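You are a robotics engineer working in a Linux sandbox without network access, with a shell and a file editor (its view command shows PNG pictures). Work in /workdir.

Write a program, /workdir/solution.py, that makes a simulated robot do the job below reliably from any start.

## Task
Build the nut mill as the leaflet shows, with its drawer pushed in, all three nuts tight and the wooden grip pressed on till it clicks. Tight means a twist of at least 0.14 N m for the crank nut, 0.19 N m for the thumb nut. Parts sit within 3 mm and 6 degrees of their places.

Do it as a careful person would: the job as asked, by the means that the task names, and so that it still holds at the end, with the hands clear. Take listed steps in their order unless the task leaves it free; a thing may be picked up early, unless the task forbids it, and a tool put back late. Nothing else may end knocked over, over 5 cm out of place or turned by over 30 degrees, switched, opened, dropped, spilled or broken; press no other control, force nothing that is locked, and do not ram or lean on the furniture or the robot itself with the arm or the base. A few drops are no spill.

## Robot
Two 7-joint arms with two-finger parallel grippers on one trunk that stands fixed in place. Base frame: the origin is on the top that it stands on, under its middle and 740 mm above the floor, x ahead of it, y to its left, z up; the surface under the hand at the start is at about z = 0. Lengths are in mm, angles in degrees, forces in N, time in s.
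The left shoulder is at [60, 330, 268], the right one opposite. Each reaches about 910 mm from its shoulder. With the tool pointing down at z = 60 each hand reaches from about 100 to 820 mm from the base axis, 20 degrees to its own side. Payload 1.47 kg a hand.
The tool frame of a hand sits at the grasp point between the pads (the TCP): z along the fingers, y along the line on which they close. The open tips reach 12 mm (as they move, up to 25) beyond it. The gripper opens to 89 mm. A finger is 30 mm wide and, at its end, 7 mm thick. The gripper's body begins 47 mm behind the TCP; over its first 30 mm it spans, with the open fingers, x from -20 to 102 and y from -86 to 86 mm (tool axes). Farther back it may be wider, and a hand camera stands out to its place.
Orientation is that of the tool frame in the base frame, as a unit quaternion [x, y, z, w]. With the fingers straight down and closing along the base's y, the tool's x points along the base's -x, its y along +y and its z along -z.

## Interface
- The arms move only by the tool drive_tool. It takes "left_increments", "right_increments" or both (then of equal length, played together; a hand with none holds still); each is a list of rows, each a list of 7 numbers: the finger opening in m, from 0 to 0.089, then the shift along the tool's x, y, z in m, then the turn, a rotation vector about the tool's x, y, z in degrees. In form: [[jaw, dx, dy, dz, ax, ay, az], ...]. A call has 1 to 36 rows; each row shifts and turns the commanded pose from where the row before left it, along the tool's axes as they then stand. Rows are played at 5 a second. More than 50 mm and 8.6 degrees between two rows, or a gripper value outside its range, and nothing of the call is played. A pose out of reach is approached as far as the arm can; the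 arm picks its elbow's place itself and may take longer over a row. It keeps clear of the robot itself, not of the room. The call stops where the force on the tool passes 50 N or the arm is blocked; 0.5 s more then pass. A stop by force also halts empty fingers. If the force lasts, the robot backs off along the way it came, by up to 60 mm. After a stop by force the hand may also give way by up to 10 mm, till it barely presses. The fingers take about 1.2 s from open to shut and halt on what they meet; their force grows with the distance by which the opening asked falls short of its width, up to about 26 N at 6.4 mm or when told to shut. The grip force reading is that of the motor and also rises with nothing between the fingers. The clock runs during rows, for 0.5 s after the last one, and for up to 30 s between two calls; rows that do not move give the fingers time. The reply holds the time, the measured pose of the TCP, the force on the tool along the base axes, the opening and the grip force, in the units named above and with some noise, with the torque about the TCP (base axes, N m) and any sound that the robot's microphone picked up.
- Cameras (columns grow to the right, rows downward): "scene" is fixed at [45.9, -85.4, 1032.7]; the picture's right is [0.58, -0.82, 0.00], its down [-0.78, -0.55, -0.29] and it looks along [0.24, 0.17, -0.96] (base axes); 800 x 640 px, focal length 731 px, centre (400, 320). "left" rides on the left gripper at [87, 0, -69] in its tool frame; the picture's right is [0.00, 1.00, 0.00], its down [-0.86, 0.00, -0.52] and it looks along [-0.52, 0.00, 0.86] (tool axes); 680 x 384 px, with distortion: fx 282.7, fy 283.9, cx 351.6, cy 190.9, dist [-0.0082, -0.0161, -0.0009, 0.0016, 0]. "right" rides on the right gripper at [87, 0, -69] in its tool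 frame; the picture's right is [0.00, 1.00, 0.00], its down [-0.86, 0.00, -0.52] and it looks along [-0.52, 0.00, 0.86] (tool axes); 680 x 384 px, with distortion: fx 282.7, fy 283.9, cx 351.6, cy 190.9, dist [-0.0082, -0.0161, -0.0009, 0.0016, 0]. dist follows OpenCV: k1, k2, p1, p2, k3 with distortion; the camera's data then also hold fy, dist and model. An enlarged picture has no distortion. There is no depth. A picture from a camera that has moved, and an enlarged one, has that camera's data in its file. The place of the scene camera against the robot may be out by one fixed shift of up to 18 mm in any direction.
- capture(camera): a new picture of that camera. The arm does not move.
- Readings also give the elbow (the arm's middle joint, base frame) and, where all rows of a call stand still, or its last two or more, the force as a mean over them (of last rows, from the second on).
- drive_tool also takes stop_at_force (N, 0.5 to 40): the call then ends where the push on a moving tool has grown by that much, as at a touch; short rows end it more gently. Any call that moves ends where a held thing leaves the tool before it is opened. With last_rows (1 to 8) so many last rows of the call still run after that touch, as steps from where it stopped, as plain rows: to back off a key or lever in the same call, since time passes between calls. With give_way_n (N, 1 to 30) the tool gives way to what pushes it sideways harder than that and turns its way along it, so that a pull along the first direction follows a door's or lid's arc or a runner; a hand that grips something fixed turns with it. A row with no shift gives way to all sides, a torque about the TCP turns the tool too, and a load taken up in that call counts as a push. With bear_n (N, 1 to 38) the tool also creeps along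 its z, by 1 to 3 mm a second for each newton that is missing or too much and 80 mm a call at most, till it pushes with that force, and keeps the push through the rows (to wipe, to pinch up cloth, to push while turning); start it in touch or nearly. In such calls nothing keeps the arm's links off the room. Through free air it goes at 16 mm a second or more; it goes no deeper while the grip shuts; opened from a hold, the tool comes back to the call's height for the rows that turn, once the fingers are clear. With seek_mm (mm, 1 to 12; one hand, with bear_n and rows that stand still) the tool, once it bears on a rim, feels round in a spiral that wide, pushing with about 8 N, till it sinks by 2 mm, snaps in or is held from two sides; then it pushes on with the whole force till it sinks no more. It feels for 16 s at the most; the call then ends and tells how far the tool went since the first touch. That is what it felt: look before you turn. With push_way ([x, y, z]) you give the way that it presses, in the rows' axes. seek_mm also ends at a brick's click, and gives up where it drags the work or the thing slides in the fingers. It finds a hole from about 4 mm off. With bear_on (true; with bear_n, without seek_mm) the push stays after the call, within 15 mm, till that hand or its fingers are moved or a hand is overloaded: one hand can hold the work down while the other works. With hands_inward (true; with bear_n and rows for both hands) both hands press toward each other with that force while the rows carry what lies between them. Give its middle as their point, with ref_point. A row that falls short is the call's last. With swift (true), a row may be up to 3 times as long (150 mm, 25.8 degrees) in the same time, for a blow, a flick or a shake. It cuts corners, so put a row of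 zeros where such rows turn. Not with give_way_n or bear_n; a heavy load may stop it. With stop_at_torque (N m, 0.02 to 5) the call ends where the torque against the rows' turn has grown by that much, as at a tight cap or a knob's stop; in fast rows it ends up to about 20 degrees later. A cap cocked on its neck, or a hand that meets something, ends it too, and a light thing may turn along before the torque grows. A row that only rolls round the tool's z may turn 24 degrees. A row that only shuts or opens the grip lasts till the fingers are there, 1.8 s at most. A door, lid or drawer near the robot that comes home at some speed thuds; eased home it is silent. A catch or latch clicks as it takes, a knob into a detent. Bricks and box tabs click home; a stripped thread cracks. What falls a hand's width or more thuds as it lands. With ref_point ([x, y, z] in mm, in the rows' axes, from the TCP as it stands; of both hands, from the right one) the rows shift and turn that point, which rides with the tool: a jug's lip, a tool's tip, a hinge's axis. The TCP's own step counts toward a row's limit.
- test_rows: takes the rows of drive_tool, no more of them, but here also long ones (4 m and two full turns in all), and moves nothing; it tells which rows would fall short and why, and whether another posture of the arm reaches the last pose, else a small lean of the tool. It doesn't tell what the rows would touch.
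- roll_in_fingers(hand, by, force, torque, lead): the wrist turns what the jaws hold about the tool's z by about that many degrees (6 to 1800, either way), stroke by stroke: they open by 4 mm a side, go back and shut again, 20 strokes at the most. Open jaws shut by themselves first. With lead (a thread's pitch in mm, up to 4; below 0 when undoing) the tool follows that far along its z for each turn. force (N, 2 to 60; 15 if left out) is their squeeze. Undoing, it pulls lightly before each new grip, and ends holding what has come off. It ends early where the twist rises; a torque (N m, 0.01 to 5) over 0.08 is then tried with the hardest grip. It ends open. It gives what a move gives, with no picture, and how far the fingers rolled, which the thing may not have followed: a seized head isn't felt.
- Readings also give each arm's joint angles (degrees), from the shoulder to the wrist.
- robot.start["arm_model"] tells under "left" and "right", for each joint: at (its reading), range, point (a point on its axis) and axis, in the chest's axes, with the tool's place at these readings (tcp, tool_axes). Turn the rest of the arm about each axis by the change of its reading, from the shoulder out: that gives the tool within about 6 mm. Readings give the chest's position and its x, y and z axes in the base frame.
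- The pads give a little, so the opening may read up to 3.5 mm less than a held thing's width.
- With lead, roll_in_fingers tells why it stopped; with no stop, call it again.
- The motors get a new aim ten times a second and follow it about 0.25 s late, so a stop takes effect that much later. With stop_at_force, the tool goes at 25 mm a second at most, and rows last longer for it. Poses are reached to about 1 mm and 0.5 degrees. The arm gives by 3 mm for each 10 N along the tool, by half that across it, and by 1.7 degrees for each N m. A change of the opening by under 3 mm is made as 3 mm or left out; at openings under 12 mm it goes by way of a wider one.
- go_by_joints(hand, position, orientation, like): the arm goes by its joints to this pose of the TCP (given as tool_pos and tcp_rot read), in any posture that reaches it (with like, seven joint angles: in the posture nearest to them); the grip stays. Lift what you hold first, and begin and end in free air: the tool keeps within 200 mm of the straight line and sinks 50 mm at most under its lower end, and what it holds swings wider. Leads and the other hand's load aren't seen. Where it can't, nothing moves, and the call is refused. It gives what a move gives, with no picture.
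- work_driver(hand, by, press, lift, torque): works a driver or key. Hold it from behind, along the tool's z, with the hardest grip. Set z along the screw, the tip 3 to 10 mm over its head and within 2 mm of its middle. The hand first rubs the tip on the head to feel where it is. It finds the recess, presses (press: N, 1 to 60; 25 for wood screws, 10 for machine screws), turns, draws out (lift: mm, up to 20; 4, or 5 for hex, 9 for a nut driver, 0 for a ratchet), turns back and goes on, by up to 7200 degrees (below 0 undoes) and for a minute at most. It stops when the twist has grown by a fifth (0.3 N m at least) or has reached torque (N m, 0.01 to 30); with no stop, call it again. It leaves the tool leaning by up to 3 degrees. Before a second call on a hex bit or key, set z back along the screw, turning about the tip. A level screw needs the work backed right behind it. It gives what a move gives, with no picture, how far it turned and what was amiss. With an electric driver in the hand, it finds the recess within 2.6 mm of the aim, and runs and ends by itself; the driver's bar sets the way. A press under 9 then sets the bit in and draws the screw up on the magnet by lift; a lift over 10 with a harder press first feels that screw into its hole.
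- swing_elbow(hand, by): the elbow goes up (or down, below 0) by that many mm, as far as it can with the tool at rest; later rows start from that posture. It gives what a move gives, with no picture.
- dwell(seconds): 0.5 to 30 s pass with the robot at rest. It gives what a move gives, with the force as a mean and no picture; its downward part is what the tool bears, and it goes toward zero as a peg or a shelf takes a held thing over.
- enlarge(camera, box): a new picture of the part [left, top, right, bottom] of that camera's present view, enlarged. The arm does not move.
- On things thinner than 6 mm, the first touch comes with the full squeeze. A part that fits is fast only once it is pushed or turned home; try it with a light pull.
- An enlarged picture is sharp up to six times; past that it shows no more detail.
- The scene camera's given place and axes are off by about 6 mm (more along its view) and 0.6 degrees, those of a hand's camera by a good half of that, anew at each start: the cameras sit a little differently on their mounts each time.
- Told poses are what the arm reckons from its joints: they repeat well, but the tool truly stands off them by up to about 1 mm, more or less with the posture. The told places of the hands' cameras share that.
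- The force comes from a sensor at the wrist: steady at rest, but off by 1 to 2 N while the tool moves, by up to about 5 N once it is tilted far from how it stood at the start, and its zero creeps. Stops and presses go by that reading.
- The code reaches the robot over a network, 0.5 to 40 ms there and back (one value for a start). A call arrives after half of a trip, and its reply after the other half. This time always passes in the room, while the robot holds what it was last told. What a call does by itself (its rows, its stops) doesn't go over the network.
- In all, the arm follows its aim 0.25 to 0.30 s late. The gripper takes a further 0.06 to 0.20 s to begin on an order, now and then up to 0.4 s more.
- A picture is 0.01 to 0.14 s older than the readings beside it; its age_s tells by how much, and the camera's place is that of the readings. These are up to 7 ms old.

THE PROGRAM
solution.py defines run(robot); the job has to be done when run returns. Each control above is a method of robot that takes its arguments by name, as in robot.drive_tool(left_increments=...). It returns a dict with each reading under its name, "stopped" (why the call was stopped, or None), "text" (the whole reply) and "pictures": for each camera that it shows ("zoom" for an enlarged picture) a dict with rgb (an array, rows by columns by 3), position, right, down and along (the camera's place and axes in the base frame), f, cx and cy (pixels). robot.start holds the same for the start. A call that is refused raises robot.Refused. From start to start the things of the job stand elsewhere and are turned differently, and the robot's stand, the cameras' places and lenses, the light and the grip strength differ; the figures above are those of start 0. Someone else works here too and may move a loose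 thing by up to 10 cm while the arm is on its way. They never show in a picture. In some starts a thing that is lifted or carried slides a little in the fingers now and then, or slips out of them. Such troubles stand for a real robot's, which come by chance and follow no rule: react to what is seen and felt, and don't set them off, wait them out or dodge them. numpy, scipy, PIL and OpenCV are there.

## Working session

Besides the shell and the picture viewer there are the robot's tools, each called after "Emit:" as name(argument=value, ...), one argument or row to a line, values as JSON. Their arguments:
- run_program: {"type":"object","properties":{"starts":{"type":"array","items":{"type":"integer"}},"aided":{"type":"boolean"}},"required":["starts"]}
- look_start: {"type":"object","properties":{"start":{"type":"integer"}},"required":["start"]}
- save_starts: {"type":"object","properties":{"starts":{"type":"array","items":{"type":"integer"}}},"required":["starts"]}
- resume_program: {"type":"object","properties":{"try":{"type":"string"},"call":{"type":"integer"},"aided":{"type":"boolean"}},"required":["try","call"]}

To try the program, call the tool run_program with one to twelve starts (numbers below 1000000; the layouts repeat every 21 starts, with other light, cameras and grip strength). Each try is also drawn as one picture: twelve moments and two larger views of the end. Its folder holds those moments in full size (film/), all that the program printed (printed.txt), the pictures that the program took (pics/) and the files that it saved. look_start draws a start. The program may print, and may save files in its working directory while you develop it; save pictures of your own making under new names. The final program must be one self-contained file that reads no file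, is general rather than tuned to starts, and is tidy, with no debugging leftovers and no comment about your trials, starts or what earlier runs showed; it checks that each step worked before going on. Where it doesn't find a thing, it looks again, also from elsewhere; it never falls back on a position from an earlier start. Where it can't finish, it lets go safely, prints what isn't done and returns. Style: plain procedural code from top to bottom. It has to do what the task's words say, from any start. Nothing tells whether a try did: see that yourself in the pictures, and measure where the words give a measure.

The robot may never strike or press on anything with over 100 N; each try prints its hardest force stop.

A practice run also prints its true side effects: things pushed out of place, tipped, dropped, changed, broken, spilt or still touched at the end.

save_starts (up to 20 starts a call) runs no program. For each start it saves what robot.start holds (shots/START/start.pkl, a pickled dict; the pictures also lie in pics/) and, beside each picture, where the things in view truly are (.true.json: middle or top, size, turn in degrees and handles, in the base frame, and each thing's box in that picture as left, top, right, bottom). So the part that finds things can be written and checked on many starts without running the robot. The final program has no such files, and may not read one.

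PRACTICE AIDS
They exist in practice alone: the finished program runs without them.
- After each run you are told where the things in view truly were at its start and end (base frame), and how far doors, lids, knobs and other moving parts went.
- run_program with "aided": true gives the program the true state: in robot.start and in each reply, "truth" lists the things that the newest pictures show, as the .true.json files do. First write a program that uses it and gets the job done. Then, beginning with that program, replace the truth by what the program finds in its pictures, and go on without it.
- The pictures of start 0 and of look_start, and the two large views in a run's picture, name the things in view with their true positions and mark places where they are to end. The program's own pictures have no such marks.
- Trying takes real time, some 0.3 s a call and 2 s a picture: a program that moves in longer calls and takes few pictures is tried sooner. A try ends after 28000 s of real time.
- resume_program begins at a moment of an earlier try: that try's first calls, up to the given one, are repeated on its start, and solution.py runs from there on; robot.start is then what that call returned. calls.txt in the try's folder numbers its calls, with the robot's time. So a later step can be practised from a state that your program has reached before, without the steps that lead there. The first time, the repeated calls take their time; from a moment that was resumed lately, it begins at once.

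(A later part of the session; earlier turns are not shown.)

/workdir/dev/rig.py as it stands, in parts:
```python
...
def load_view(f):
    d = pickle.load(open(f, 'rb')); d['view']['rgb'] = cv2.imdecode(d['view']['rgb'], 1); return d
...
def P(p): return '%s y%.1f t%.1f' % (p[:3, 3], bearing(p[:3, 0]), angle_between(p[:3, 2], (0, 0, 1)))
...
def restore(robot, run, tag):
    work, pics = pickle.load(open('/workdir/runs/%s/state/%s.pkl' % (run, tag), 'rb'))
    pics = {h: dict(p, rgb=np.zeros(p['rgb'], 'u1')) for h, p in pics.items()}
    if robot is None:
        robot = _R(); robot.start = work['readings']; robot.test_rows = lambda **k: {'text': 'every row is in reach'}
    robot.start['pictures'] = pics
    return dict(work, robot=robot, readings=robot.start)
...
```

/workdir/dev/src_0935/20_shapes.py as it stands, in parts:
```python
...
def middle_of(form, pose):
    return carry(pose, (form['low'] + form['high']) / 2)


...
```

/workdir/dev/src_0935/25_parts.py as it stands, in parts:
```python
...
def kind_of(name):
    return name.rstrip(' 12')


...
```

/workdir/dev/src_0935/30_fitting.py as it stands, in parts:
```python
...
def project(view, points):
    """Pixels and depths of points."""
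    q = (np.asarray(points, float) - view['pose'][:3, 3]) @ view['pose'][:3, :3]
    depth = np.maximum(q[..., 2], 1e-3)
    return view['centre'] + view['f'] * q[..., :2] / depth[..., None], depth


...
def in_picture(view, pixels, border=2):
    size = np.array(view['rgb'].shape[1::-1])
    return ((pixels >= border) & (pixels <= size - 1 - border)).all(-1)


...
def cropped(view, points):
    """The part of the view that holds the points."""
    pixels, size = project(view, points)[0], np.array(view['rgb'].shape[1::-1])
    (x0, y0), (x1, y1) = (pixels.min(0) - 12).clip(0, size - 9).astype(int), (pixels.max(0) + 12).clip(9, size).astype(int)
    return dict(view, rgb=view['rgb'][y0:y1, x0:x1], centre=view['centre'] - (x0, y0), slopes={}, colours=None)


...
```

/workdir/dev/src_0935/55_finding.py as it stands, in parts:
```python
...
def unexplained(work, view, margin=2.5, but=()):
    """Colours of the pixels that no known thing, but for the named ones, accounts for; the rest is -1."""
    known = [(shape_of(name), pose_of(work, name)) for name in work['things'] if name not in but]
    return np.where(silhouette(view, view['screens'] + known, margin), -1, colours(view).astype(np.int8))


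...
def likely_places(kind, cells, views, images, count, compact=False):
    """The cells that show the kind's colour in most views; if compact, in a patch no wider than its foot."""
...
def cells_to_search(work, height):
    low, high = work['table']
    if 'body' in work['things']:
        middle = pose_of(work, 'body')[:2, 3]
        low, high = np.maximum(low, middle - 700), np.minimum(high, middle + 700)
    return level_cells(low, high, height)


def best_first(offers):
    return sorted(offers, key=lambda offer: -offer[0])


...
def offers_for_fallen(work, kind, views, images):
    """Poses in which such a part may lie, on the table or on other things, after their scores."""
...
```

```bash
cd /workdir; cat src/60_handling.py src/43_things.py
```

```text
# ---------------------------------------------------------------------------------------------
# Taking and setting down
# ---------------------------------------------------------------------------------------------

# How an upright part is held: the spots, the height of the finger tips there, its width between
# the pads, and the headings of the tool in the part's axes.
ANY_WAY = tuple(range(0, 360, 15))
MIDDLE = ((0, 0),)
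HOLDS = {
    'drawer': (((0, -18.5),), 14, 54, (90, 270)),
    'ring': (MIDDLE, 10.5, 48, ANY_WAY),
    'shaft': (MIDDLE, 72, 10, ANY_WAY),
    'hopper': (MIDDLE, 37, 84.5, ANY_WAY),
    'spacer': (MIDDLE, 46, 20, ANY_WAY),
    'bar': (MIDDLE, 1.5, 24, (0, 180)),
    'thumb nut': (MIDDLE, 4, 26, ANY_WAY),
    'bush': (MIDDLE, 2, 24, ANY_WAY),
    'collar': (MIDDLE, 3, 28, ANY_WAY),
    'crank': (((28, 0), (42, 0), (56, 0)), 2, 20, (0, 180)),
    'crank nut': (MIDDLE, 4, 22, ANY_WAY),
    'grip': (MIDDLE, 19, 26, ANY_WAY),
}
# Further holds, which only serve to move a part: the crank's pin and the drawer's rear half.
SPARE_HOLDS = {'crank': (((CRANK_THROW, 0),), 14, 8, (60, 90, 120, 240, 270, 300)), 'drawer': (((0, 10), (0, 36)), 14, 54, (90, 270))}
# The x, y and z of the spots inside a part that the pads may cover, however it lies.
WAISTS = {
    'drawer': ((-16, 0, 16), (-18, 10, 38), (10, 27)), 'bar': ((-35, 0, 35), (-5, 5), (5,)), 'crank': ((20, 38, 53), (-4, 4), (5,)),
    **{kind: ((0,), (0,), heights) for kind, heights in {
        'ring': (6, 12, 18), 'shaft': (55, 75, 92), 'hopper': (6, 50), 'spacer': (10, 30, 50), 'thumb nut': (7, 13),
        'bush': (5,), 'collar': (5, 10), 'crank nut': (7, 13), 'grip': (25,)}.items()}}
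# Every way up that a part can be, by tilt and bearing, as the rotation that turns it so.
WAYS_UP = Rotation.from_euler('zy', [(-turn, -tilt) for tilt in range(0, 181, 5) for turn in range(0, 360, 5)], degrees=True).as_matrix()
# These can be built in from how they lie.
LIE_READY = ('grip', 'shaft')
PITCHES = (0, 15, -15, 30, -30, -37, 45, 60)
# The hopper is held aslant, so that the shaft passes beside the palm.
BUILD_PITCH = {'hopper': 35}


def span_of(name, hold, half=17):
    """The least and the greatest y of the part beside fingers that are twice half wide, for a pose of the tool in the part's axes."""
    x, y, z = carry(inverse(hold), surface(shape_of(name))).T
    beside = y[(np.abs(x) < half) & (z < 26)]
    return beside.min(initial=0), beside.max(initial=0)


def gape_for(name, hold):
    """The opening in which the fingers go round the part."""
    return np.clip(2 * np.abs(span_of(name, hold)).max() + 9, 17, WIDEST)


def holding_pose(spot, width, heading, pitch, shy=0):
    """The tool's pose with its lowest finger corner level with the spot, and its pads above it or shy of it."""
    axes, tip = tool_axes(heading, pitch), finger_reach(width)
    pad = axes @ (-8 * np.clip(pitch / 30, -1, 1), 0, tip - 6) + spin((0, 0, heading)) @ (shy * np.sign(pitch), 0, 0)
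    corner = axes @ (-15.5 * np.sign(pitch), 0, tip)
    return pose_at(np.subtract(spot, (pad[0], pad[1], corner[2])), axes)


def upright_holds(name, pitch):
    """Tool poses, in the part's axes, that hold it as it stands."""
    spots, tips, width, headings = HOLDS[kind_of(name)]
    return [holding_pose((*spot, tips), width, heading, pitch) for spot in spots for heading in headings]


def holds_on(work, name, pitches, makeshift=False):
    """Tool poses, in the part's axes, that hold it if it rests ready: the usual ones, or makeshifts for a tight spot."""
    pose, form, kind = pose_of(work, name), shape_of(name), kind_of(name)
    spots, tips, width, headings = SPARE_HOLDS.get(kind, HOLDS[kind]) if makeshift else HOLDS[kind]
    if tilt_of(pose) < 30:
        spots = [(x, y, min(tips, 1.5) if makeshift and tips < 5 else tips) for x, y in spots]
        pose, turn, floor = np.eye(4), 0, 0
    elif tilt_of(pose) < 125 and kind in LIE_READY:
        spots, headings = carry(pose, [(0, 0, min(tips + more, form['high'][2] - 3)) for more in (6, 12)]) - 9 * UP, (0, 180)
        turn, floor = bearing(pose[:3, 2]), carry(pose, surface(form))[:, 2].min() + 1.5
        if makeshift and kind == 'grip':
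            spots, headings = [middle_of(form, pose) - 9 * UP], (90, 270)
    else:
        return []
    return [inverse(pose) @ holding_pose((x, y, max(floor, z)), width, turn + heading, pitch, shy)
            for pitch, (x, y, z), heading in product(pitches, spots, headings)
            for shy in ((0, 6, 12) if makeshift and abs(pitch) > 20 else (0,))]


def settling(name):
    """For each way up: how low the part reaches, how roughly it settles, and whether it ends upright (0), lying (1) or over (2)."""
    form, ups = shape_of(name), WAYS_UP[:, 2]
    if 'settling' not in form:
        grid = np.stack(np.meshgrid(*map(spread, form['low'], form['high'], (1.7, 1.7, 1.7))), -1).reshape(-1, 3)
        lows = np.array([(surface(form) @ up).min() for up in ups])
        heights = ups @ grid[buried(form, grid, 0)].mean(0) - lows
        nearby = [np.flatnonzero(ups @ up > np.cos(np.radians(11))) for up in ups]
        rests = np.array([ways[heights[ways].argmin()] for ways in nearby])
        for _ in range(6):
            rests = rests[rests]
        ends = np.digitize(-np.abs(ups[rests, 2]) if kind_of(name) in TWO_FACED else -ups[rests, 2], (-0.8, 0.8))
        falls = heights - heights[rests] + np.degrees(np.arccos((ups * ups[rests]).sum(1).clip(max=1))) / 8
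        form['settling'] = lows, np.where([np.ptp(ends[ways]) for ways in nearby], 1e3, falls), ends
    return form['settling']


def releases(name, hold):
    """Ways (cost, rotation, height) to let go of a part that is held so, for the hand to stay off the table; the best first."""
    (lows, falls, ends), ups, gape = settling(name), WAYS_UP[:, 2], gape_for(name, hold)
    hand = np.vstack([corners(solid, hold) for solid in hand_shape(gape)['solids'] + finger_blocks(gape - 9)[:2]])
    heights = (lows + 0.8 - (ups @ hand.T).min(1)).clip(0)
    _, rolls, leans = np.degrees(np.arccos((-ups @ hold[:3, :3]).clip(-1, 1))).T
    costs = 50 * ends + falls + heights + (leans / 25) ** 2 + ((rolls - 90) / 20) ** 2 + 4 * ((ups[:, 2] < 1) | (heights > 3))
    best = {np.argmin(costs + 1e3 * (leans > most)) for most in (82, 62, 47, 32)}
    return [(costs[i], WAYS_UP[i], heights[i]) for i in sorted(best, key=costs.__getitem__) if falls[i] + heights[i] < 35]


def release_cost(name, hold):
    return min((cost for cost, _, _ in releases(name, hold)), default=np.inf)


def fallen_holds(work, name):
    """Lists of holds on a part that lies anyhow; those come first from which it can best be stood up."""
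    pose, skin, spots = pose_of(work, name), surface(shape_of(name)), list(product(*WAISTS[kind_of(name)]))
    up, turned_part, options = pose[2, :3], kind_of(name) in (*ROUND, 'shaft'), []
    ways = [units(np.cross(UP, up + (1e-6, 0, 0))), UP] if turned_part else np.eye(3)
    for across, spot in product([side * way for way in ways for side in (-1, 1) if abs(way @ up) < 0.55], spots):
        down = units(across * (across @ up) - up)
        level = np.c_[np.cross(across, down), across, down]
        low, high = span_of(name, pose_at(spot - 20 * down, level), 5)
        width = high - low
        for pitch, aside, depth in product(PITCHES, (0, -9, 9) if turned_part else (0,), (5, 9, 14)):
            hold = pose_at(spot, level @ spin((0, pitch, 0))) @ pose_at((aside, (low + high) / 2, depth - finger_reach(width)))
            if gape_for(name, hold) - 10.5 < width < 86 and extent(hand_shape(width), pose @ hold)[0][2] > 1 and \
                    distance_to(hand_shape(width + 9), carry(inverse(hold), skin)).min() > 1.5:
                options.append((release_cost(name, hold) + (pitch / 35) ** 2 + abs(aside) / 6 + (14 - depth) / 4, hold))
    holds = [hold for _, hold in ranked(options, lambda option: option[0])]
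    yaws = ANY_WAY if turned_part and abs(up[2]) > 0.85 else (0,)
    for first, last in ((0, 6), (6, 20), (20, 60), (60, len(holds))):
        group = [turned((0, 0, yaw)) @ hold for hold in holds[first:last] for yaw in yaws]
        yield group[::len(group) // 300 * 6 + 1]
    # As a last resort the fingers come askew, and turn the part as they shut.
    pivot = pose_at(middle_of(shape_of(name), np.eye(4)))
    yield [pivot @ turned(yaw * up) @ inverse(pivot) @ hold for hold in holds[::len(holds) // 60 + 1] for yaw in (-20, 20, -40, 40)]


def holds_to_move(work, name):
    """Lists of holds in which the part can be moved, the best first."""
    usual = holds_on(work, name, PITCHES)
    yield [hold for hold in usual if release_cost(name, hold) < 50] if tilt_of(pose_of(work, name)) > 30 else []
    yield usual
    yield holds_on(work, name, PITCHES, makeshift=True)
    if tilt_of(pose_of(work, name)) > 5:
        yield from fallen_holds(work, name)


def approach(work, hand, name, holds, suits):
    """Brings the open hand above the part, for the best of the holds that suits; gives that hold."""
    pose, cloud = pose_of(work, name), obstacles(work, [name])
    top = extent(shape_of(name), pose)[1][2]

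    def height(hold):
        return top + 25 - extent(hand_shape(gape_for(name, hold)), pose @ hold)[0][2]

    def cost(hold):
        return awkwardness(work, hand, pose @ hold, gape_for(name, hold), cloud, height(hold)) + (180 - tilt_of(pose @ hold)) / 12

    for hold in islice(filter(suits, ranked(holds, cost)), 10):
        park(work, other_hand(hand))
        work['jaw'][hand] = gape_for(name, hold)
        if travel(work, hand, shifted(pose @ hold, height(hold) * UP), [pose @ hold]):
            return hold
    return None


def take(work, hand, name, holds, suits):
    """Picks the part up in one of the holds that suits, if the hand can."""
    for _ in range(3):
        hold, expected = approach(work, hand, name, holds, suits), pose_of(work, name)
        if hold is None:
            return False
        expect(work, hand, name, 7, 7.5)
        goal = pose_of(work, name) @ hold
        if angle_between(goal[:3, 0], (expected @ hold)[:3, 0]) < 20 and \
                fits(work, hand, goal, work['jaw'][hand], obstacles(work, [name])):
            break
    else:
        return False
    up = units(UP - goal[:3, 1] * goal[2, 1])
    settle(work, hand, shifted(goal, (tool_pose(work, hand)[2, 3] - goal[2, 3] - 18) * up / up[2]), 0.5)
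    short = push_to(work, hand, goal, 4)
    if short > 3:
        raise RuntimeError(f'something is in the way of the fingers at the {name}')
    settle(work, hand, shifted(goal, max(short, 0) * up), 0.4)
    work['things'][name] = {'hand': hand, 'in hand': inverse(tool_pose(work, hand)) @ pose_of(work, name), 'doubt': 0}
    work['things'][name]['in hand'][1, 3] = inverse(hold)[1, 3]
    set_jaw(work, hand, 0)
    show(work, hand, 'gripped ' + name)
    note_held(work, hand, name)
    foot = extent(shape_of(name), pose_of(work, name))[0][2]
    rise(work, hand, np.max(around(obstacles(work), pose_of(work, name)[:3, 3], 12)[:, 2] - foot + 8, initial=35))
    return True


def let_go(work, hand, name, pose):
    """Opens the fingers and lifts them clear of the part, which is to stay at that pose."""
    work['things'][name] = {'pose': pose, 'doubt': 2}
    set_jaw(work, hand, opening_of(work, hand) + 9)
    tips = extent(hand_shape(work['jaw'][hand]), tool_pose(work, hand))[0][2]
    rise(work, hand, max(extent(shape_of(name), pose)[1][2] + 25 - tips, 25))


def gap_map(work, cloud):
    """The level distance from each cell of the table to the cloud or the table's bounds."""
    low, high = work['table']
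    free = np.ones(((high - low) / CELL).astype(int) + 1, np.uint8)
    free[[0, -1]] = free[:, [0, -1]] = 0
    free[cell_of(work, free, cloud)] = 0
    return cv2.distanceTransform(free, cv2.DIST_L2, 5) * CELL


def cell_of(work, grid, points):
    index = ((points[..., :2] - work['table'][0]) / CELL + 0.5).astype(int).clip(0, np.subtract(grid.shape, 1))
    return index[..., 0], index[..., 1]


def free_places(work, hand, name):
    """Places where the part may be left for the builder, the best first."""
    cloud = np.vstack([obstacles(work, [name]), work['kept free']])
    cells, form = level_cells(*work['table']), shape_of(name)
    room, tall = (gap_map(work, some)[cell_of(work, cells[..., 0], cells)] for some in (cloud, cloud[cloud[:, 2] > 100]))
    room -= np.linalg.norm((form['high'] - form['low'])[:2]) / 2
    reach = {arm: np.linalg.norm(cells[..., :2] - work['shoulder'][arm][:2], axis=-1) for arm in HANDS}
    cost = (np.linalg.norm(cells - pose_of(work, name)[:3, 3], axis=-1) / 10 + 2 * (40 - room).clip(0) + (110 - tall).clip(0)
            + (260 - np.minimum(*reach.values())).clip(0) + (np.maximum(reach[hand], reach[work['builder']]) - 560).clip(0) / 2
            + (190 - cells[..., 0]).clip(0))
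    cost[room < 14] = np.inf
    places = []
    while len(places) < 8 and np.isfinite(cost.min()):
        places.append(cells[np.unravel_index(cost.argmin(), cost.shape)])
        cost[np.linalg.norm(cells - places[-1], axis=-1) < 50] = np.inf
    return places


def let_settle(work, hand, name, pose):
    """Opens the fingers and draws them back from a part that has yet to settle; then looks how it lies."""
    del work['things'][name]
    set_jaw(work, hand, opening_of(work, hand) + 9)
    push_to(work, hand, tool_pose(work, hand) @ pose_at((0, 0, -30)), 5)
    rise(work, hand, 70)
    score, pose = examine(work, name, pose)
    if score < FAINT:
        raise RuntimeError(f'the {name} has not stayed where it was put')
    note_pose(work, name, pose, 1)


def go_to_set_down(work, hand, name, suits):
    """Carries the held part over a place where the builder can take it again; gives the pose to let it go in."""
    form, cloud, hold = shape_of(name), obstacles(work), hold_on(work, name)
    wanted = [other for other in upright_holds(name, BUILD_PITCH.get(name, 0))[::-1] if suits(other)]

    def cost(pose):
        easy = tilt_of(pose) > 1 or any(awkwardness(work, work['builder'], pose @ other, gape_for(name, other), cloud) < 3
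                                        for other in wanted)
        return awkwardness(work, hand, shifted(pose @ hold, 3 * UP), gape_for(name, hold), cloud, 40) + (0 if easy else 5)

    for (_, axes, height), place in product(releases(name, hold), free_places(work, hand, name)):
        for pose in ranked([resting(form, spin((0, 0, yaw)) @ axes, place + height * UP) for yaw in range(0, 360, 30)], cost)[:2]:
            if travel(work, hand, shifted(pose @ hold, 30 * UP), [pose @ hold]):
                return pose
    raise RuntimeError(f'there is no place to set the {name} down')


def set_down(work, hand, name, suits=lambda hold: True):
    """Leaves the held part on the table, upright if it can."""
    for _ in range(5):
        pose = go_to_set_down(work, hand, name, suits)
        if not has_slid(work, hand, name):
            short = push_to(work, hand, shifted(pose @ hold_on(work, name), -4 * UP), 3) - 4
            show(work, hand, 'set down %s short %.1f %s' % (name, short, P(pose)))
            if short < 5 and tilt_of(pose) < 1 and pose[2, 3] < 3:
                return let_go(work, hand, name, shifted(pose, -pose[2, 3] * UP))
            if short < 5:
                return let_settle(work, hand, name, pose)
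            work['clutter'] = np.vstack([work['clutter'], (*middle_of(shape_of(name), pose)[:2], short, 10)])
            rise(work, hand, 40)
    raise RuntimeError(f'the {name} does not get down to the table')


def move_aside(work, name, suits=lambda hold: True, waiting=()):
    """Moves a part to a free place, with either hand, and first its neighbours if they are in the way."""
    for _ in range(8):
        for holds in holds_to_move(work, name):
            for hand in (work['builder'], other_hand(work['builder'])):
                if take(work, hand, name, holds, partial(releases, name)):
                    return set_down(work, hand, name, suits)
        skin = carry(pose_of(work, name), surface(shape_of(name)))
        gaps = {other: distance_to(shape_of(other), carry(inverse(pose_of(work, other)), skin)).min()
                for other in loose_parts(work) if other not in (name, *waiting)}
        if min(gaps.values(), default=np.inf) < 50 and len(waiting) < 2:
            move_aside(work, min(gaps, key=gaps.get), waiting=(name, *waiting))
        else:
            # The heights of unknown things are upper bounds; the fingers feel their way where they are lowered.
            near = np.linalg.norm(work['clutter'][:, :2] - skin[:, :2].mean(0), axis=1) < 120
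            work['clutter'][near, 2] = work['clutter'][near, 2] / 2 - 6
    raise RuntimeError(f'no hand can take the {name}')


def fetch(work, name, suits):
    """Gets the part into the builder's hand, in a hold that suits."""
    for _ in range(7):
        if name not in work['things']:
            # It may lie hidden under a part that leans on it.
            for other in loose_parts(work):
                if 8 < tilt_of(pose_of(work, other)) < 30:
                    move_aside(work, other)
            raise RuntimeError(f'the {name} is not to be seen')
        if held_by(work, work['builder']) == name:
            return
        pitches = (BUILD_PITCH.get(name, 0),) if tilt_of(pose_of(work, name)) < 30 else (-30, -15, 0, 45)
        if take(work, work['builder'], name, holds_on(work, name, pitches), suits):
            return
        move_aside(work, name, suits)
    raise RuntimeError(f'the {name} cannot be taken as it has to be held')
# ---------------------------------------------------------------------------------------------
# What is known of the things: each stands at a pose, sits on another, or is in a hand
# ---------------------------------------------------------------------------------------------

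def pose_of(work, name):
    thing = work['things'][name]
    if 'hand' in thing:
        return tool_pose(work, thing['hand']) @ thing['in hand']
    return pose_of(work, thing['on']) @ thing['seat'] if 'on' in thing else thing['pose']


def note_pose(work, name, pose, doubt=0):
    parent = work['things'].get(name, {}).get('on')
    place = {'on': parent, 'seat': inverse(pose_of(work, parent)) @ pose} if parent else {'pose': pose}
    work['things'][name] = dict(place, doubt=doubt)


def riders(work, name):
    return [other for other, thing in work['things'].items() if thing.get('on') == name]


def built(work, name):
    return name in riders(work, 'body')


def loose_parts(work):
    return [name for name in PARTS if 'pose' in work['things'].get(name, {})]


def held_by(work, hand):
    return next((name for name, thing in work['things'].items() if thing.get('hand') == hand), None)


def hold_on(work, name):
    """The pose of the tool in the axes of the part that it holds."""
    return inverse(work['things'][name]['in hand'])


def form_of(work, name):
    """A thing's shape, together with the parts that sit on it."""
    return dict(shape_of(name), fitted=[(shape_of(other), work['things'][other]['seat']) for other in riders(work, name)])


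def things_near(work, place, name):
    """The shapes and poses of the things that may hide some of the named one at that place."""
    return [(shape_of(other), pose_of(work, other)) for other in work['things'] if other not in (name, *riders(work, name))
            and distance_to(shape_of(other), carry(inverse(pose_of(work, other)), [place]))[0] < 130]


def neighbours(work, name):
    return things_near(work, pose_of(work, name)[:3, 3], name)


def obstacles(work, leave_out=()):
    """Points (x, y, z, doubt) on everything that stands on the table."""
    points = [work['clutter']]
    for name, thing in work['things'].items():
        if name not in leave_out and 'hand' not in thing:
            skin = carry(pose_of(work, name), surface(shape_of(name)))
            points.append(np.c_[skin, np.full(len(skin), thing['doubt'])])
    return np.vstack(points)
```

```bash
cd /workdir; cat src/55_finding.py; ls runs/043_start64/state
```

```text
# ---------------------------------------------------------------------------------------------
# Finding things in wide views
# ---------------------------------------------------------------------------------------------

CELL = 5
LYING_TILT = {'grip': 82, 'hopper': 73, 'shaft': 96}
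# The ways in which the parts that are not round may lie after a fall.
FALLEN = {'shaft': [(0, tilt, 0) for tilt in (84, 96, 106)], 'bar': [(90, 0, 0), (0, 9, 0)],
          'crank': [(90, 0, 0), (-90, 0, 0), (0, 194, 0), (0, 105, 0)], 'drawer': [(0, 90, 0), (0, -90, 0), (-90, 0, 0), (0, 180, 0)]}
# Things that look much the same after half a turn, and the point that they turn about.
HALF_TURNS = {'drawer': (0, 9.8, 18.5), 'crank': (37.5, 0, 5), 'board': (0, 0, 0)}


def half_turned(kind, pose):
    pivot = pose_at(carry(pose, HALF_TURNS[kind]))
    return pivot @ turned((0, 0, 180)) @ inverse(pivot) @ pose


def stances(kind, fallen):
    """Rotations in which a part comes to rest."""
    turns = [(0, 0, 0)] + [(0, tilt, 0) for tilt in (-14, 12) if kind == 'crank']
    if kind == 'grip' or fallen and kind in ROUND:
        turns.append((0, LYING_TILT.get(kind, 90), 0))
    if fallen and kind in ROUND and kind not in TWO_FACED:
        turns.append((0, 180, 0))
    return [spin(turn) for turn in turns + FALLEN.get(kind, []) * fallen]


def level_cells(low, high, z=0):
    return np.stack(np.meshgrid(*map(np.arange, low, high, (CELL, CELL)), [z], indexing='ij'), -1)[:, :, 0]


def unexplained(work, view, margin=2.5, but=()):
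    """Colours of the pixels that no known thing, but for the named ones, accounts for; the rest is -1."""
    known = [(shape_of(name), pose_of(work, name)) for name in work['things'] if name not in but]
    return np.where(silhouette(view, view['screens'] + known, margin), -1, colours(view).astype(np.int8))


def relief(work):
    """A view from far above that has the heights of the low things for its picture."""
    view = {'pose': pose_at((400, 0, 1e6), tool_axes(0)), 'f': 5e5, 'centre': np.array([300, 600]), 'rgb': np.zeros((1200, 600))}
    for name in work['things']:
        for solid in shape_of(name)['solids']:
            piece = shape([solid]), pose_of(work, name)
            top = extent(*piece)[1][2]
            if top < 100 and (name != 'body' or top < 65):
                view['rgb'] = np.maximum(view['rgb'], top * silhouette(view, [piece], -2))
    return view


def grounds_for(kind):
    """The things on which such a part would stand out by its colour."""
    return [name for name in ('body', 'board', 'bar', 'drawer') if COLOURS_OF[name] != COLOURS_OF[kind]]


def grounded(ground, form, pose, shifts):
    """The level shifts, each with the rise that has the shape rest on the relief."""
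    skin = carry(pose, surface(form)[::len(surface(form)) // 150 + 1])[:, None] + shifts
    rises = (pick_out(ground, ground['rgb'], skin, 0) - skin[..., 2]).max(0).clip(-carry(pose, surface(form))[:, 2].min())
    return shifts + np.outer(rises, UP)


def likely_places(kind, cells, views, images, count, compact=False):
    """The cells that show the kind's colour in most views; if compact, in a patch no wider than its foot."""
    hits, seen = np.zeros((2, *cells.shape[:2]), np.float32)
    for view, image in zip(views, images):
        colour = pick_out(view, image, cells, -1)
        hits += np.isin(colour, COLOURS_OF[kind])
        seen += colour >= 0
    size = np.mean((SHAPES[kind]['high'] - SHAPES[kind]['low'])[:2]) / CELL
    share = (hits / (seen + 0.5)) ** 2
    heat = cv2.GaussianBlur(share, (0, 0), 0.3 * size) - cv2.GaussianBlur(share, (0, 0), 0.8 * size)
    if compact and size < 10:
        heat -= cv2.GaussianBlur(share, (0, 0), 1.2 * size)
    places, least = [], max(0.01, 0.1 * heat.max())
    while len(places) < (count if size < 12 else count / 3.5) and heat.max() > least:
        row, column = np.unravel_index(heat.argmax(), heat.shape)
        places.append(cells[row, column])
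        cv2.circle(heat, (int(column), int(row)), int(0.6 * size) + 1, 0, -1)
    return places


def best_views(views, form, place, others):
    """The views that show best what may stand at the place, cut down to it."""
    reach = np.linalg.norm(form['high'] - form['low']) / 2 + 12
    box = place + np.array([(x, y, z) for x in (-reach, 0, reach) for y in (-reach, 0, reach) for z in (3, form['high'][2])])
    core, worth = (box + box.mean(0)) / 2, []
    for view in views:
        pixels, depth = project(view, core)
        shown = in_picture(view, pixels) & ~hidden(core, view['pose'][:3, 3], [*view['screens'], *others])
        worth.append(shown.mean() ** 2 * view['f'] / depth.mean())
    return [cropped(views[i], box) for i in np.argsort(worth)[::-1][:4] if worth[i] > 0.3 * max(worth)]


def colour_share(form, pose, wanted, views):
    """How much of the shape's outline is filled with the wanted colours."""
    hits = total = 0
    for view in views:
        inside = silhouette(view, [(form, pose)], -1) & ~silhouette(view, view['screens'])
        hits, total = hits + np.isin(colours(view)[inside], wanted).sum(), total + inside.sum()
    return hits / (total + 20)


def colour_match(kind, pose, views):
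    """How well the colours suit a part at that pose, from 0 to 1."""
    share = colour_share(SHAPES[kind], pose, COLOURS_OF[kind], views)
    knob = shape(SHAPES['drawer']['solids'][-1:])
    knob_seen = colour_share(knob, pose, BRASS, views) - colour_share(knob, pose, TABLE, views) if kind == 'drawer' else 1
    return min(1, (4 if kind == 'collar' else 2) * share) * np.clip(0.7 + 0.8 * knob_seen, 0.2, 1)


def rated(kind, form, pose, views, others, span=2, free=False):
    """The pose drawn onto the views, after its score; if free, it may also tilt and rise."""
    play = np.array([3, 3, 3, 5, 5, 5]) if free or kind == 'crank' else 3 * LEVEL_PLAY
    pose, match = fit(form, pose, views, play, (1.5 * span, span, 2, 1.2, 0.8), others)
    return match * colour_match(kind, pose, views), pose


def placings(form, axes, place, ground):
    """Poses all round the vertical, each with the shifts that it is to be tried at, and how far apart those are."""
    size = np.linalg.norm(np.ptp(corners(form, pose_at(axes=axes))[:, :2], axis=0))
    grain = max(1.5, size / 35)
    for yaw in range(0, 360, 8 if size > 55 else 15):
        pose, shifts = resting(form, spin((0, 0, yaw)) @ axes, place), level_grid(8 + size / 8, grain)
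        if ground:
            shifts = level_grid(8 + size / 2, grain)
            spots = carry(inverse(pose), middle_of(form, pose) - shifts)
            shifts = grounded(ground, form, pose, shifts[((spots > form['low'] - 7) & (spots < form['high'] + 7)).all(1)])
            pose, shifts = shifted(pose, np.median(shifts, 0)), shifts - np.median(shifts, 0)
        yield pose, shifts, grain


def try_at(work, kind, form, place, views, turns, ground=None):
    """For each stance, the pose near the place that suits the views best, after its score; with a relief, it lies on that."""
    others = things_near(work, place, None)
    views, offers = best_views(views, form, place, others), []
    for axes in turns if views else ():
        count = 1 if kind in (*ROUND, 'shaft') and abs(axes[2, 2]) > 0.999 else 23 if kind in ('body', 'bar') else None
        (pose, _), grain = max(((sweep(form, [pose], views[:2], shifts, grain, others), grain)
                                for pose, shifts, grain in islice(placings(form, axes, place, ground), count)), key=lambda found: found[0][1])
        offers.append(rated(kind, form, pose, views, others, 2 * grain, bool(ground)))
        if kind in HALF_TURNS:
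            offers.append(rated(kind, form, half_turned(kind, offers[-1][1]), views, others, 2, bool(ground)))
        if kind in ('body', 'board'):
            offers += [rated(kind, form, find_near(form, pose, views, 26, 5, others)[0], views, others) for _, pose in offers]
    return offers


def cells_to_search(work, height):
    low, high = work['table']
    if 'body' in work['things']:
        middle = pose_of(work, 'body')[:2, 3]
        low, high = np.maximum(low, middle - 700), np.minimum(high, middle + 700)
    return level_cells(low, high, height)


def best_first(offers):
    return sorted(offers, key=lambda offer: -offer[0])


def best_of(offers):
    return best_first([(0, None), *offers])[0]


def offers_for(work, kind, form, views, images):
    """Poses in which such a thing may stand on the table, after their scores."""
    height = {'body': 55, 'board': 8, 'crank': 12, 'grip': 14, 'spacer': 30}.get(kind, 0.8 * form['high'][2])
    places = likely_places(kind, cells_to_search(work, height), views, images, 10, compact=True)
    return [best_of(try_at(work, kind, form, place * (1, 1, 0), views, stances(kind, False))) for place in places]


def offers_for_fallen(work, kind, views, images):
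    """Poses in which such a part may lie, on the table or on other things, after their scores."""
    ground, cells = relief(work), cells_to_search(work, 8)
    places = likely_places(kind, cells, views, images, 8)
    heights = pick_out(ground, ground['rgb'], cells, 0)
    cells[..., 2] += np.where(heights > 0, heights, 1e4)
    places += likely_places(kind, cells, views, [unexplained(work, view, but=grounds_for(kind)) for view in views], 5)
    return [best_of(try_at(work, kind, SHAPES[kind], place - 8 * UP, views, stances(kind, True), ground)) for place in places]


def own_support(form, pose, rival, views, others):
    """How far the views bear out the edges that the shape shows at that pose and not at the rival one."""
    total = 0
    for view in views:
        points, _, offset, weight, pixel = edge_misses(form, pose, view, 0.4, others)
        gaps = cdist(project(view, points)[0], visible_edges(form, rival, view, others)[1]).min(1, initial=1e3) * pixel
        total += (weight * np.exp(-(offset / np.hypot(0.4, 0.7 * pixel)) ** 2) - 0.22)[gaps > 2].sum()
    return total


def pose_from_near(work, kind, place, views):
    """How such a part lies at the place, from close views, after a score."""
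    form, ground, others = SHAPES[kind], relief(work), things_near(work, place, None)
    place = np.append(place[:2], min(pick_out(ground, ground['rgb'], place, 0), place[2]))
    turns = stances(kind, True) + [spin((0, tilt, 0)) for tilt in (20, 50, 72, 110, 135, 160) if kind in ROUND]
    pivot = pose_at(HALF_TURNS.get(kind, (form['low'] + form['high']) / 2))

    def refined(pose, turn=(0, 0, 0)):
        pose, match = fit(form, pose @ pivot @ turned(turn) @ inverse(pivot), views, np.array([2, 2, 2, 4, 4, 4]), (3, 2, 1, 0.6, 0.4), others)
        return match * colour_match(kind, pose, views), pose

    offers = [refined(pose) for _, pose in best_first(try_at(work, kind, form, place, views, turns, ground))[:6]]
    for turns in (np.vstack([np.eye(3), -np.eye(3)]) * 10, np.eye(3) * 180 * (kind not in TWO_FACED)):
        offers += [refined(pose, turn) for _, pose in best_first(offers)[:1] for turn in turns]
    score, pose = best_of(offers)
    for rival_score, rival in best_first(offers):
        if rival_score > 0.65 * score and angle_between(pose[:3, 2], rival[:3, 2]) > 40 and \
                own_support(form, rival, pose, views, others) > own_support(form, pose, rival, views, others):
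            score, pose = rival_score, rival
    if score and kind in TWO_FACED and tilt_of(pose) > 90:
        pose = pose @ pivot @ turned((180, 0, 0)) @ inverse(pivot)
    if score and tilt_of(pose) < 3:
        pose = fit(form, flat_pose(*pose[:2, 3], pose[2, 3] * (pose[2, 3] > 4), yaw_of(pose)), views, LEVEL_PLAY, others=others)[0]
    return score, pose


def still_there(work, name, views):
    """Whether the views show the thing where it was last."""
    form, pose, others = form_of(work, name), pose_of(work, name), neighbours(work, name)
    views = best_views(views, form, middle_of(form, pose) - UP * form['high'][2] / 2, others)
    score, found = rated(kind_of(name), form, pose, views, others) if views else (0, pose)
    log('   still there', name, '%.2f' % score, gap_between(pose, found))
    if score > 0.15:
        note_pose(work, name, found, 1)
    return score > 0.15


def overlaps(work, name, pose):
    """Whether a thing at that pose would take the room of another part."""
    form = shape_of(name)
    return any(np.mean(distance_to(shape_of(other), carry(inverse(pose_of(work, other)) @ pose, surface(form))) < 2) > 0.3
               or distance_to(form, carry(inverse(pose), [middle_of(shape_of(other), pose_of(work, other))]))[0] < 0
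               for other in work['things'] if other in PARTS)


def missing_part(work, kind):
    return next((name for name in PARTS if kind_of(name) == kind and name not in work['things']), None)


def find_parts(work, views):
    """Adds the parts that stand plainly in the views."""
    images = [unexplained(work, view) for view in views]
    kinds = sorted({kind_of(name) for name in PARTS if name not in work['things']})
    offers = [(*offer, kind) for kind in kinds for offer in offers_for(work, kind, SHAPES[kind], views, images)]
    for score, pose, kind in best_first(offers):
        name = missing_part(work, kind)
        if name and score > 0.22 and not overlaps(work, name, pose):
            note_pose(work, name, pose, 2)
            log('   found', name, P(pose), '%.2f' % score)


def find_stand(work, name, views):
    """Finds the mill's body or the board, with the parts that sit on it."""
    things = work['things']
    if name in things and still_there(work, name, views):
        return
    if name in things:
        group = {other: things.pop(other) for other in (*riders(work, name), name)}
    else:
        group = {part: {'on': name, 'seat': seat, 'doubt': 2} for part, seat in ON_BOARD.items() if name == 'board'}
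    form = dict(SHAPES[name], fitted=[(shape_of(part), thing['seat']) for part, thing in group.items() if part != name])
    score, pose = best_of(offers_for(work, name, form, views, [unexplained(work, view) for view in views]))
    log('   found', name, pose is not None and P(pose), '%.2f' % score)
    if score > 0.08 or name in group:
        things.update(group)
    if score <= 0.08:
        raise RuntimeError(f'the {name} is not to be seen')
    if name == 'body' and name in group and pose[:3, 0] @ group[name]['pose'][:3, 0] < 0:
        pose = pose @ turned((0, 0, 180))
    note_pose(work, name, pose, 2)


def find_table(work, views):
    """Sets the bounds of the top that the views show; walls are taken to stand on them."""
    cells = level_cells((-100, -1000), (1000, 1200))
    blue = sum(pick_out(view, colours(view), cells, -1) == TABLE for view in views) > 0
    blue = cv2.morphologyEx(blue.astype(np.uint8), cv2.MORPH_OPEN, np.ones((7, 7)))
    labels, sizes = cv2.connectedComponentsWithStats(blue)[1:3]
    points = cells[np.isin(labels, 1 + np.flatnonzero(sizes[1:, 4] > 400))][:, :2]
    arms = np.vstack([arm_cloud(work, hand) for hand in HANDS])
    low, high = (arms[:, :2] - arms[:, 3:] + 10).min(0), (arms[:, :2] + arms[:, 3:] - 10).max(0)
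    points = np.vstack([points, (points[0, 0], low[1]), high])
    work['table'] = np.array([points.min(0), points.max(0)])


def find_leaflets(work, views):
    form, (near, far) = SHAPES['leaflet'], work['table']
    shifts = np.array([(x, y, 0) for x in np.arange(far[0] - 150, far[0] - 60, 6) for y in np.arange(near[1], far[1], 6)])
    inner, outer = form['edges'][::4, :3] * (0.94, 0.95, 0.9) + (0, 0, 12), form['edges'][::4, :3] * (1.1, 1.05, 1)
    for name in ('leaflet 1', 'leaflet 2'):
        scores = np.zeros(len(shifts))
        for view in views:
            a, b = (pick_out(view, colours(view), shifts[:, None] + points, -1) for points in (inner, outer))
            scores += ((a == PALE) & (b == TABLE)).sum(1) - (a == TABLE).sum(1)
        place = shifts[scores.argmax()]
        near_views = [cropped(view, corners(form, pose_at(place), 20)) for view in views]
        pose, match = fit(form, pose_at(place), near_views, 10 * LEVEL_PLAY, (12, 6, 3, 2))
        log('   leaflet', P(pose), match, scores.max())
        if match > 0.12 and scores.max() > 20:
            note_pose(work, name, pose, 3)
        shifts = shifts[np.abs(shifts[:, 1] - place[1]) > 400]


def find_clutter(work, views):
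    """Points on whatever else stands on the table: what several views show in front of it, and none as bare."""
    (x0, y0), (x1, y1) = work['table']
    top, images = shape([block(x0 + 15, x1 - 15, y0 + 15, y1 - 15, 0, 0)]), []
    for view in views:
        rows, columns = np.indices(view['rgb'].shape[:2])[:, ::4, ::4]
        inside = buried(top, onto_level(view, np.dstack([columns, rows])).reshape(-1, 3), -0.1).reshape(rows.shape)
        shadows = (colours(view) == DARK) & (unexplained(work, view, 14) < 0)
        images.append((unexplained(work, view, 4) > TABLE) & ~shadows & (cv2.resize(np.uint8(inside), view['rgb'].shape[1::-1]) > 0))
    cells = level_cells(*work['table'])
    height = np.zeros(cells.shape[:2], np.float32)
    for z in range(3, 125, 8):
        votes, spots = np.zeros(height.size), np.arange(height.size)
        for view, image in zip(views, images):
            points = cells.reshape(-1, 3)[spots] + (0, 0, z)
            votes[spots] += pick_out(view, image, points, False)
            bare = pick_out(view, colours(view), points, -1) == TABLE
            votes[spots[bare]], spots = 0, spots[~bare]
        solid = cv2.morphologyEx(np.uint8(votes >= (2 if z < 90 else 3)).reshape(height.shape), cv2.MORPH_OPEN, np.ones((2, 2)))
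        height[solid > 0] = z + 5
    work['height'] = height
    lowest = cv2.erode(height, np.ones((3, 3)))
    work['clutter'] = np.array([(*cells[i, j, :2], z, 4) for i, j in np.argwhere(height)
                                for z in np.arange(height[i, j], lowest[i, j] - 1, -8)]).reshape(-1, 4)
mishap276.pkl
mishap351.pkl
mishap453.pkl
mishap619.pkl
mishap943.pkl
mishap946.pkl
mishap949.pkl
mishap952.pkl
mishap955.pkl
mishap958.pkl
step1.pkl
step2.pkl
step3.pkl
step4.pkl
step5.pkl
step6.pkl
step7.pkl
```

```bash
cd /workdir; cat dev/rig.py; cat dev/inject.py; cat dev/t16.py
```

```text
"""Dev rig: loads src/*.py into one namespace, logs calls, keeps views, checkpoints."""
import os
for _v in ('OMP_NUM_THREADS','OPENBLAS_NUM_THREADS'): os.environ[_v]='1'
import resource, glob, pickle, time, sys, traceback
for _f in sorted(glob.glob('/workdir/src/[0-9]*.py')): exec(compile(open(_f).read(), _f, 'exec'))
cv2.setNumThreads(1)
np.set_printoptions(precision=1, suppress=True, linewidth=200)
LOG = None
def log(*a):
    global LOG
    if LOG is None: LOG = open('log.txt', 'a', buffering=1)
    print(*a, file=LOG)
_call, _look, _look_wide, _attempt = call, look, look_wide, attempt
T0 = time.time(); CAP = 3300
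def call(work, control, **k):
    if time.time() - T0 > CAP: raise SystemExit('real time cap')
    r = _call(work, control, **k); work['calls'] = work.get('calls', 0) + 1
    if r.get('truth') and control == 'enlarge': work['truth'] = r['truth']
    if control == 'test_rows' and 'every row' not in r['text']: log('   test_rows:', r['text'][:200].replace('\n', ' '))
    for l in r['text'].split('\n'):
        if control not in ('test_rows', 'enlarge', 'capture') and not l.startswith(('left_', 'right_', 'chest', 'time', 'stops so far', 'head pan', 'hardest press', 'fingers rolled', 'strokes', 'left joints', 'right joints')) and l.strip() and ('changed by as much' not in l or k.get('stop_at_force', 0) > 10): log('   #%d %s:' % (work['calls'], control), l[:230])
    return r
def keep(work, v, tag=''):
    v['id'] = work['calls']; os.makedirs('views', exist_ok=True)
    jpg = cv2.imencode('.jpg', v['rgb'], [cv2.IMWRITE_JPEG_QUALITY, 96, cv2.IMWRITE_JPEG_SAMPLING_FACTOR, cv2.IMWRITE_JPEG_SAMPLING_FACTOR_444])[1]
    pickle.dump(dict(view=dict(v, rgb=jpg), things=work['things'], lens=work['lens'], readings={k: x for k, x in work['readings'].items() if k.endswith(('pos', 'rot', 'opening'))}), open('views/%04d%s.pkl' % (work['calls'], tag), 'wb'))
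    return v
def load_view(f):
    d = pickle.load(open(f, 'rb')); d['view']['rgb'] = cv2.imdecode(d['view']['rgb'], 1); return d
def look(work, hand, points): return keep(work, _look(work, hand, points))
def look_wide(work, hand): return keep(work, _look_wide(work, hand), 'w')
def truth_of(work, name):
    f, p = shape_of(name), pose_of(work, name); lo, hi = extent(f, p); m = (lo + hi) / 2
    c = [np.array(o['centre']) - m for o in work.get('truth', ()) if KINDS.get(o['name']) == kind_of(name)]
    h = work['things'][name].get('hand'); A = tool_pose(work, h)[:3, :3] if h else np.eye(3)
    return 'true %s' % (A.T @ min(c, key=np.linalg.norm)) if c else ''
def attempt(work, step, *a):
    log('STEP', getattr(step, '__name__', None) or step.keywords['name'], work.get('calls', 0), 'MB', resource.getrusage(0).ru_maxrss // 1024)
    try: return _attempt(work, step, *a)
    except BaseException:
        log(traceback.format_exc()); checkpoint(work, 'crash'); raise
def show(work, hand, tag=''):
    r = work['readings']; p = tool_pose(work, hand)
    log('#%d' % work.get('calls', 0), tag, 't%.0f' % r['time'], p[:3, 3], 'h%.0f' % bearing(p[:3, 0]), 'F', r[hand + '_wrist_force'], 'op', r[hand + '_opening'], 'cpu%.0f' % time.process_time())
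def P(p): return '%s y%.1f t%.1f' % (p[:3, 3], bearing(p[:3, 0]), angle_between(p[:3, 2], (0, 0, 1)))
def checkpoint(work, tag):
    os.makedirs('state', exist_ok=True)
    d = {k: v for k, v in work.items() if k != 'robot'}; d['readings'] = {k: v for k, v in work['readings'].items() if k != 'pictures'}
    pics = {h: dict(p, rgb=p['rgb'].shape) for h, p in work['robot'].start['pictures'].items()}
    pickle.dump((d, pics), open('state/%s.pkl' % tag, 'wb'))
    log('CHECKPOINT', tag, 'call', work.get('calls', 0))
class _R:
    class Refused(Exception): pass
def restore(robot, run, tag):
    work, pics = pickle.load(open('/workdir/runs/%s/state/%s.pkl' % (run, tag), 'rb'))
    pics = {h: dict(p, rgb=np.zeros(p['rgb'], 'u1')) for h, p in pics.items()}
    if robot is None:
        robot = _R(); robot.start = work['readings']; robot.test_rows = lambda **k: {'text': 'every row is in reach'}
    robot.start['pictures'] = pics
    return dict(work, robot=robot, readings=robot.start)
def draw(v, items, s=1.5, gain=1.5, others=()):
    im = cv2.resize(np.clip(v['rgb'][:, :, ::-1] * float(gain), 0, 255).astype('u1'), None, fx=s, fy=s, interpolation=cv2.INTER_CUBIC)
    for i, (form, pose) in enumerate(items):
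        for p in visible_edges(form, pose, v, [*others, *items[:i], *items[i + 1:]])[1]:
            cv2.circle(im, tuple(np.round(((p + .5) * s - .5) * 16).astype(int)), 16, [(0, 0, 255), (0, 255, 0), (255, 0, 255)][i % 3], -1, cv2.LINE_AA, 4)
    return im
KINDS = {'mill body': 'body', 'meal drawer': 'drawer', 'burr ring': 'ring', 'cone shaft': 'shaft', 'brass hopper': 'hopper', 'bridge bar': 'bar', 'nylon bush': 'bush', 'knurled collar': 'collar', 'crank arm': 'crank', 'long spacer': 'spacer', 'wooden grip': 'grip', 'crank nut': 'crank nut', 'thumb nut': 'thumb nut', 'parts board': 'board'}
"""normal build, with a few parts let fall on purpose"""
exec(open('/workdir/dev/rig.py').read())
CAP=4800
START=int(os.getcwd().split('start')[-1]); DICE=np.random.default_rng(START); TODO=list(PLAN[START])
_take=take
def take(work,hand,name,holds,suits):
    if not _take(work,hand,name,holds,suits): return False
    if name in TODO:
        TODO.remove(name); p=tool_pose(work,hand)
        goal=pose_at(p[:3,3]+(*DICE.uniform(-15,15,2),DICE.uniform(15,40)),p[:3,:3]@spin(DICE.uniform(-1,1,3)*(14,35,10)))
        if fits(work,hand,goal,opening_of(work,hand),obstacles(work)): go_straight(work,hand,goal,stop_at_force=5)
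        rows=rows_through(work,hand,[shifted(tool_pose(work,hand),(0,0,4*t)) for t in range(1,9)])
        for r in rows: r[0]=min(opening_of(work,hand)+14,89)/1000
        work['robot'].drive_tool(**{hand+'_increments':rows}); log('DROPPED',name,P(goal))
        call(work,'drive_tool',**{hand+'_increments':[[0]*7]*8})
    return True
"""t16.py runs... : wide-view offers for dropped parts"""
exec(open('/workdir/dev/rig.py').read())
def log(*a): pass
def case(run,k):
    w=restore(None,run,'near%d'%k); b=restore(None,run,'before%d'%k); a,e=w['tour']
    V=[load_view(f)['view'] for f in sorted(glob.glob('/workdir/runs/%s/views/*w.pkl'%run)) if a<int(f[-9:-5])<=e]
    T=w['all']
    # keep only the things that truly are where they are thought to be
    th={n:t for n,t in w['things'].items()}
    b['things']=th
    for n in list(th):
        if n in PARTS and (n in w['gone'] or not any(KINDS[o['name']]==kind_of(n) and np.linalg.norm(middle_of(shape_of(n),pose_of(b,n))-o['centre'])<7 for o in T)): del th[n]
    return w,b,V
if __name__=='__main__':
  res=[]
  for s in sys.argv[1:]:
    run='042_start'+s
    for k in range(3):
        if not os.path.exists('/workdir/runs/%s/state/near%d.pkl'%(run,k)): continue
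        if not restore(None,run,'near%d'%k)['near']: continue
        w,b,V=case(run,k); memo={}
        for name,o,vs in w['near']:
            kind=kind_of(name); t=time.process_time()
            if kind not in memo: memo[kind]=sorted([x for x in offers_for_fallen(b,kind,V,[unexplained(b,v) for v in V]) if x[1] is not None],key=lambda x:-x[0])
            O=memo[kind]; E=[np.linalg.norm(middle_of(SHAPES[kind],p)-o['centre']) for _,p in O]
            i=next((i for i,e in enumerate(E) if e<14+np.ptp(SHAPES[kind]['edges'][:,:3])/8),None)
            print(s,k,'%-10s'%kind,'z%-3.0f t%-3d'%(o['centre'][2],o['tilt']),'MISS %.0f'%min(E,default=999) if i is None else 'rank %d %.2f err %.0f t%.0f'%(i,O[i][0],E[i],tilt_of(O[i][1])),'| others',['%.2f'%x[0] for j,x in enumerate(O[:4]) if j!=i],'cpu %.0f'%(time.process_time()-t),flush=True)
            res.append((run,k,name,o,vs,O,i))
    pickle.dump(res,open('/tmp/t16_%s.pkl'%sys.argv[1],'wb'))
```

```bash
cd /workdir; cat > dev/t22.py <<'E'
"""t22.py RUN TAG a e name x y : replay the offers for a missing part from the wide views a..e"""
exec(open('/workdir/dev/rig.py').read())
def log(*a): print(*a)
run,tag,a,e,name=sys.argv[1:6]; at=np.array(list(map(float,sys.argv[6:8])))
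w=restore(None,run,tag); w['things'].pop(name,None)
V=[load_view(f)['view'] for f in sorted(glob.glob('/workdir/runs/%s/views/*w.pkl'%run)) if int(a)<int(f[-9:-5])<=int(e)]
print(len(V),'views'); kind=kind_of(name)
images=[unexplained(w,v) for v in V]
print('places',[p[:3] for p in likely_places(kind,cells_to_search(w,8),V,images,8)])
for s,p in best_first(offers_for_fallen(w,kind,V,images)): print('%.2f'%s,s and P(p), s and middle_of(SHAPES[kind],p))
box=np.array([(x,y,z) for x in (at[0]-90,at[0]+90) for y in (at[1]-90,at[1]+90) for z in (0,30)])
ims=[]
for v,im in zip(V,images):
    px,d=project(v,box.mean(0)[None])
    if in_picture(v,px).all() and d[0]>0:
        c=cropped(dict(v),box); a=cv2.resize(np.clip(c['rgb'][...,::-1]*1.4,0,255).astype('u1'),(300,260))
        u=unexplained(w,c); pal=np.array([(90,60,30),(0,0,0),(255,255,255),(0,200,255),(0,100,200),(200,200,200),(0,0,255),(0,255,0),(128,0,128)],'u1')
        ims.append(np.vstack([a,cv2.resize(pal[u],(300,260),interpolation=0)]))
cv2.imwrite('/workdir/dev/m.png',np.hstack(ims[:6]))
E
cat src/35_colours.py; python dev/t22.py 043_start64 mishap351 277 320 shaft 500 -170
```

```text
# ---------------------------------------------------------------------------------------------
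# Colours
# ---------------------------------------------------------------------------------------------

TABLE, PALE, GREEN, RED, WOOD, BRASS, DARK = range(7)
TABLE_RGB = np.array([0.65, 0.82, 0.97])
# Red and blue over green, as logarithms, for all colours but the last.
HUES = np.array([(-0.22, 0.16), (0, 0), (-0.4, -0.17), (0.8, -0.05), (0.3, -0.35), (0.15, -0.8)], np.float32)
COLOURS_OF = {'body': [GREEN], 'drawer': [WOOD], 'ring': [DARK], 'shaft': [DARK, PALE], 'hopper': [BRASS], 'spacer': [DARK],
              'bar': [GREEN], 'thumb nut': [BRASS], 'bush': [PALE], 'collar': [PALE], 'crank': [RED], 'crank nut': [DARK],
              'grip': [WOOD], 'board': [WOOD]}


def light_in(rgb):
    """What white looks like in a picture, told from the blue table in it."""
    tones = np.log(cv2.blur(rgb, (5, 5))[::4, ::4].reshape(-1, 3) + 1.0)
    tones = tones[tones[:, 1] > 3.4]
    hues = tones - tones[:, 1:2]
    table = hues[:, 2] > np.percentile(hues[:, 2], 88)
    for _ in range(4):
        table = np.linalg.norm(hues - np.median(hues[table], 0), axis=1) < 0.08
    return (np.exp(np.median(tones[table], 0)) / TABLE_RGB).astype(np.float32)


def colours(view):
    """The colour of each pixel."""
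    if view.get('colours') is None:
        red, green, blue = np.moveaxis(np.log(cv2.GaussianBlur(view['rgb'] / view['light'], (0, 0), 0.7) + 0.03), -1, 0)
        nearest = np.argmin([(red - green - u) ** 2 + (blue - green - v) ** 2 for u, v in HUES], 0)
        dark = (green < -0.85) & (nearest <= PALE) | (green < -2.3)
        view['colours'] = np.where(dark, DARK, nearest).astype(np.uint8)
    return view['colours']


def silhouette(view, things, margin=0):
    """The pixels that the (shape, pose) pairs cover, grown by a margin."""
    mask = np.zeros(view['rgb'].shape[:2], np.uint8)
    for form, pose in things:
        for solid in form['solids']:
            if 'outer' in solid:
                points = np.vstack([rim(r + margin, z + dz, *solid['axis'])[::3, :3]
                                    for r, z in solid['outer'] for dz in (-margin, margin)])
                points = carry(pose, points)
            else:
                points = corners(solid, pose, margin)
            pixels, depth = project(view, points)
            if (depth > 5).sum() > 2:
                cv2.fillConvexPoly(mask, cv2.convexHull(pixels[depth > 5].round().astype(np.int32)), 1)
    return mask > 0


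def pick_out(view, image, points, outside):
    """The image's pixels at the points; those that the view misses get the outside value."""
    pixels, depth = project(view, points)
    inside = in_picture(view, pixels, 0) & (depth > 20)
    columns, rows = np.moveaxis(np.where(inside[..., None], pixels + 0.5, 0).astype(int), -1, 0)
    return np.where(inside, image[rows, columns], outside)
6 views
places [array([ 495. , -165.8,    8. ]), array([ 265. , -355.8,    8. ]), array([ 510. , -275.8,    8. ]), array([ 565. , -395.8,    8. ]), array([ 505. , -355.8,    8. ]), array([ 640. , -285.8,    8. ]), array([ 195. , -530.8,    8. ]), array([ -55. , -530.8,    8. ])]
0.16 [49.1 37.8 96.9] y-27.9 t103.3 [-3.6 66.8 82.8]
0.15 [408.7  37.6 108. ] y-84.9 t107.6 [402.4  96.1  89.3]
0.02 [332.2 -82.5  31.1] y-99.3 t87.7 [ 325.1 -143.7   33.6]
0.02 [333.2 -82.7  31.4] y-97.5 t88.0 [ 325.5 -143.9   33.5]
0.00 0 0
0.00 0 0
0.00 0 0
0.00 0 0
0.00 0 0
0.00 0 0
0.00 0 0
0.00 0 0
0.00 0 0
```

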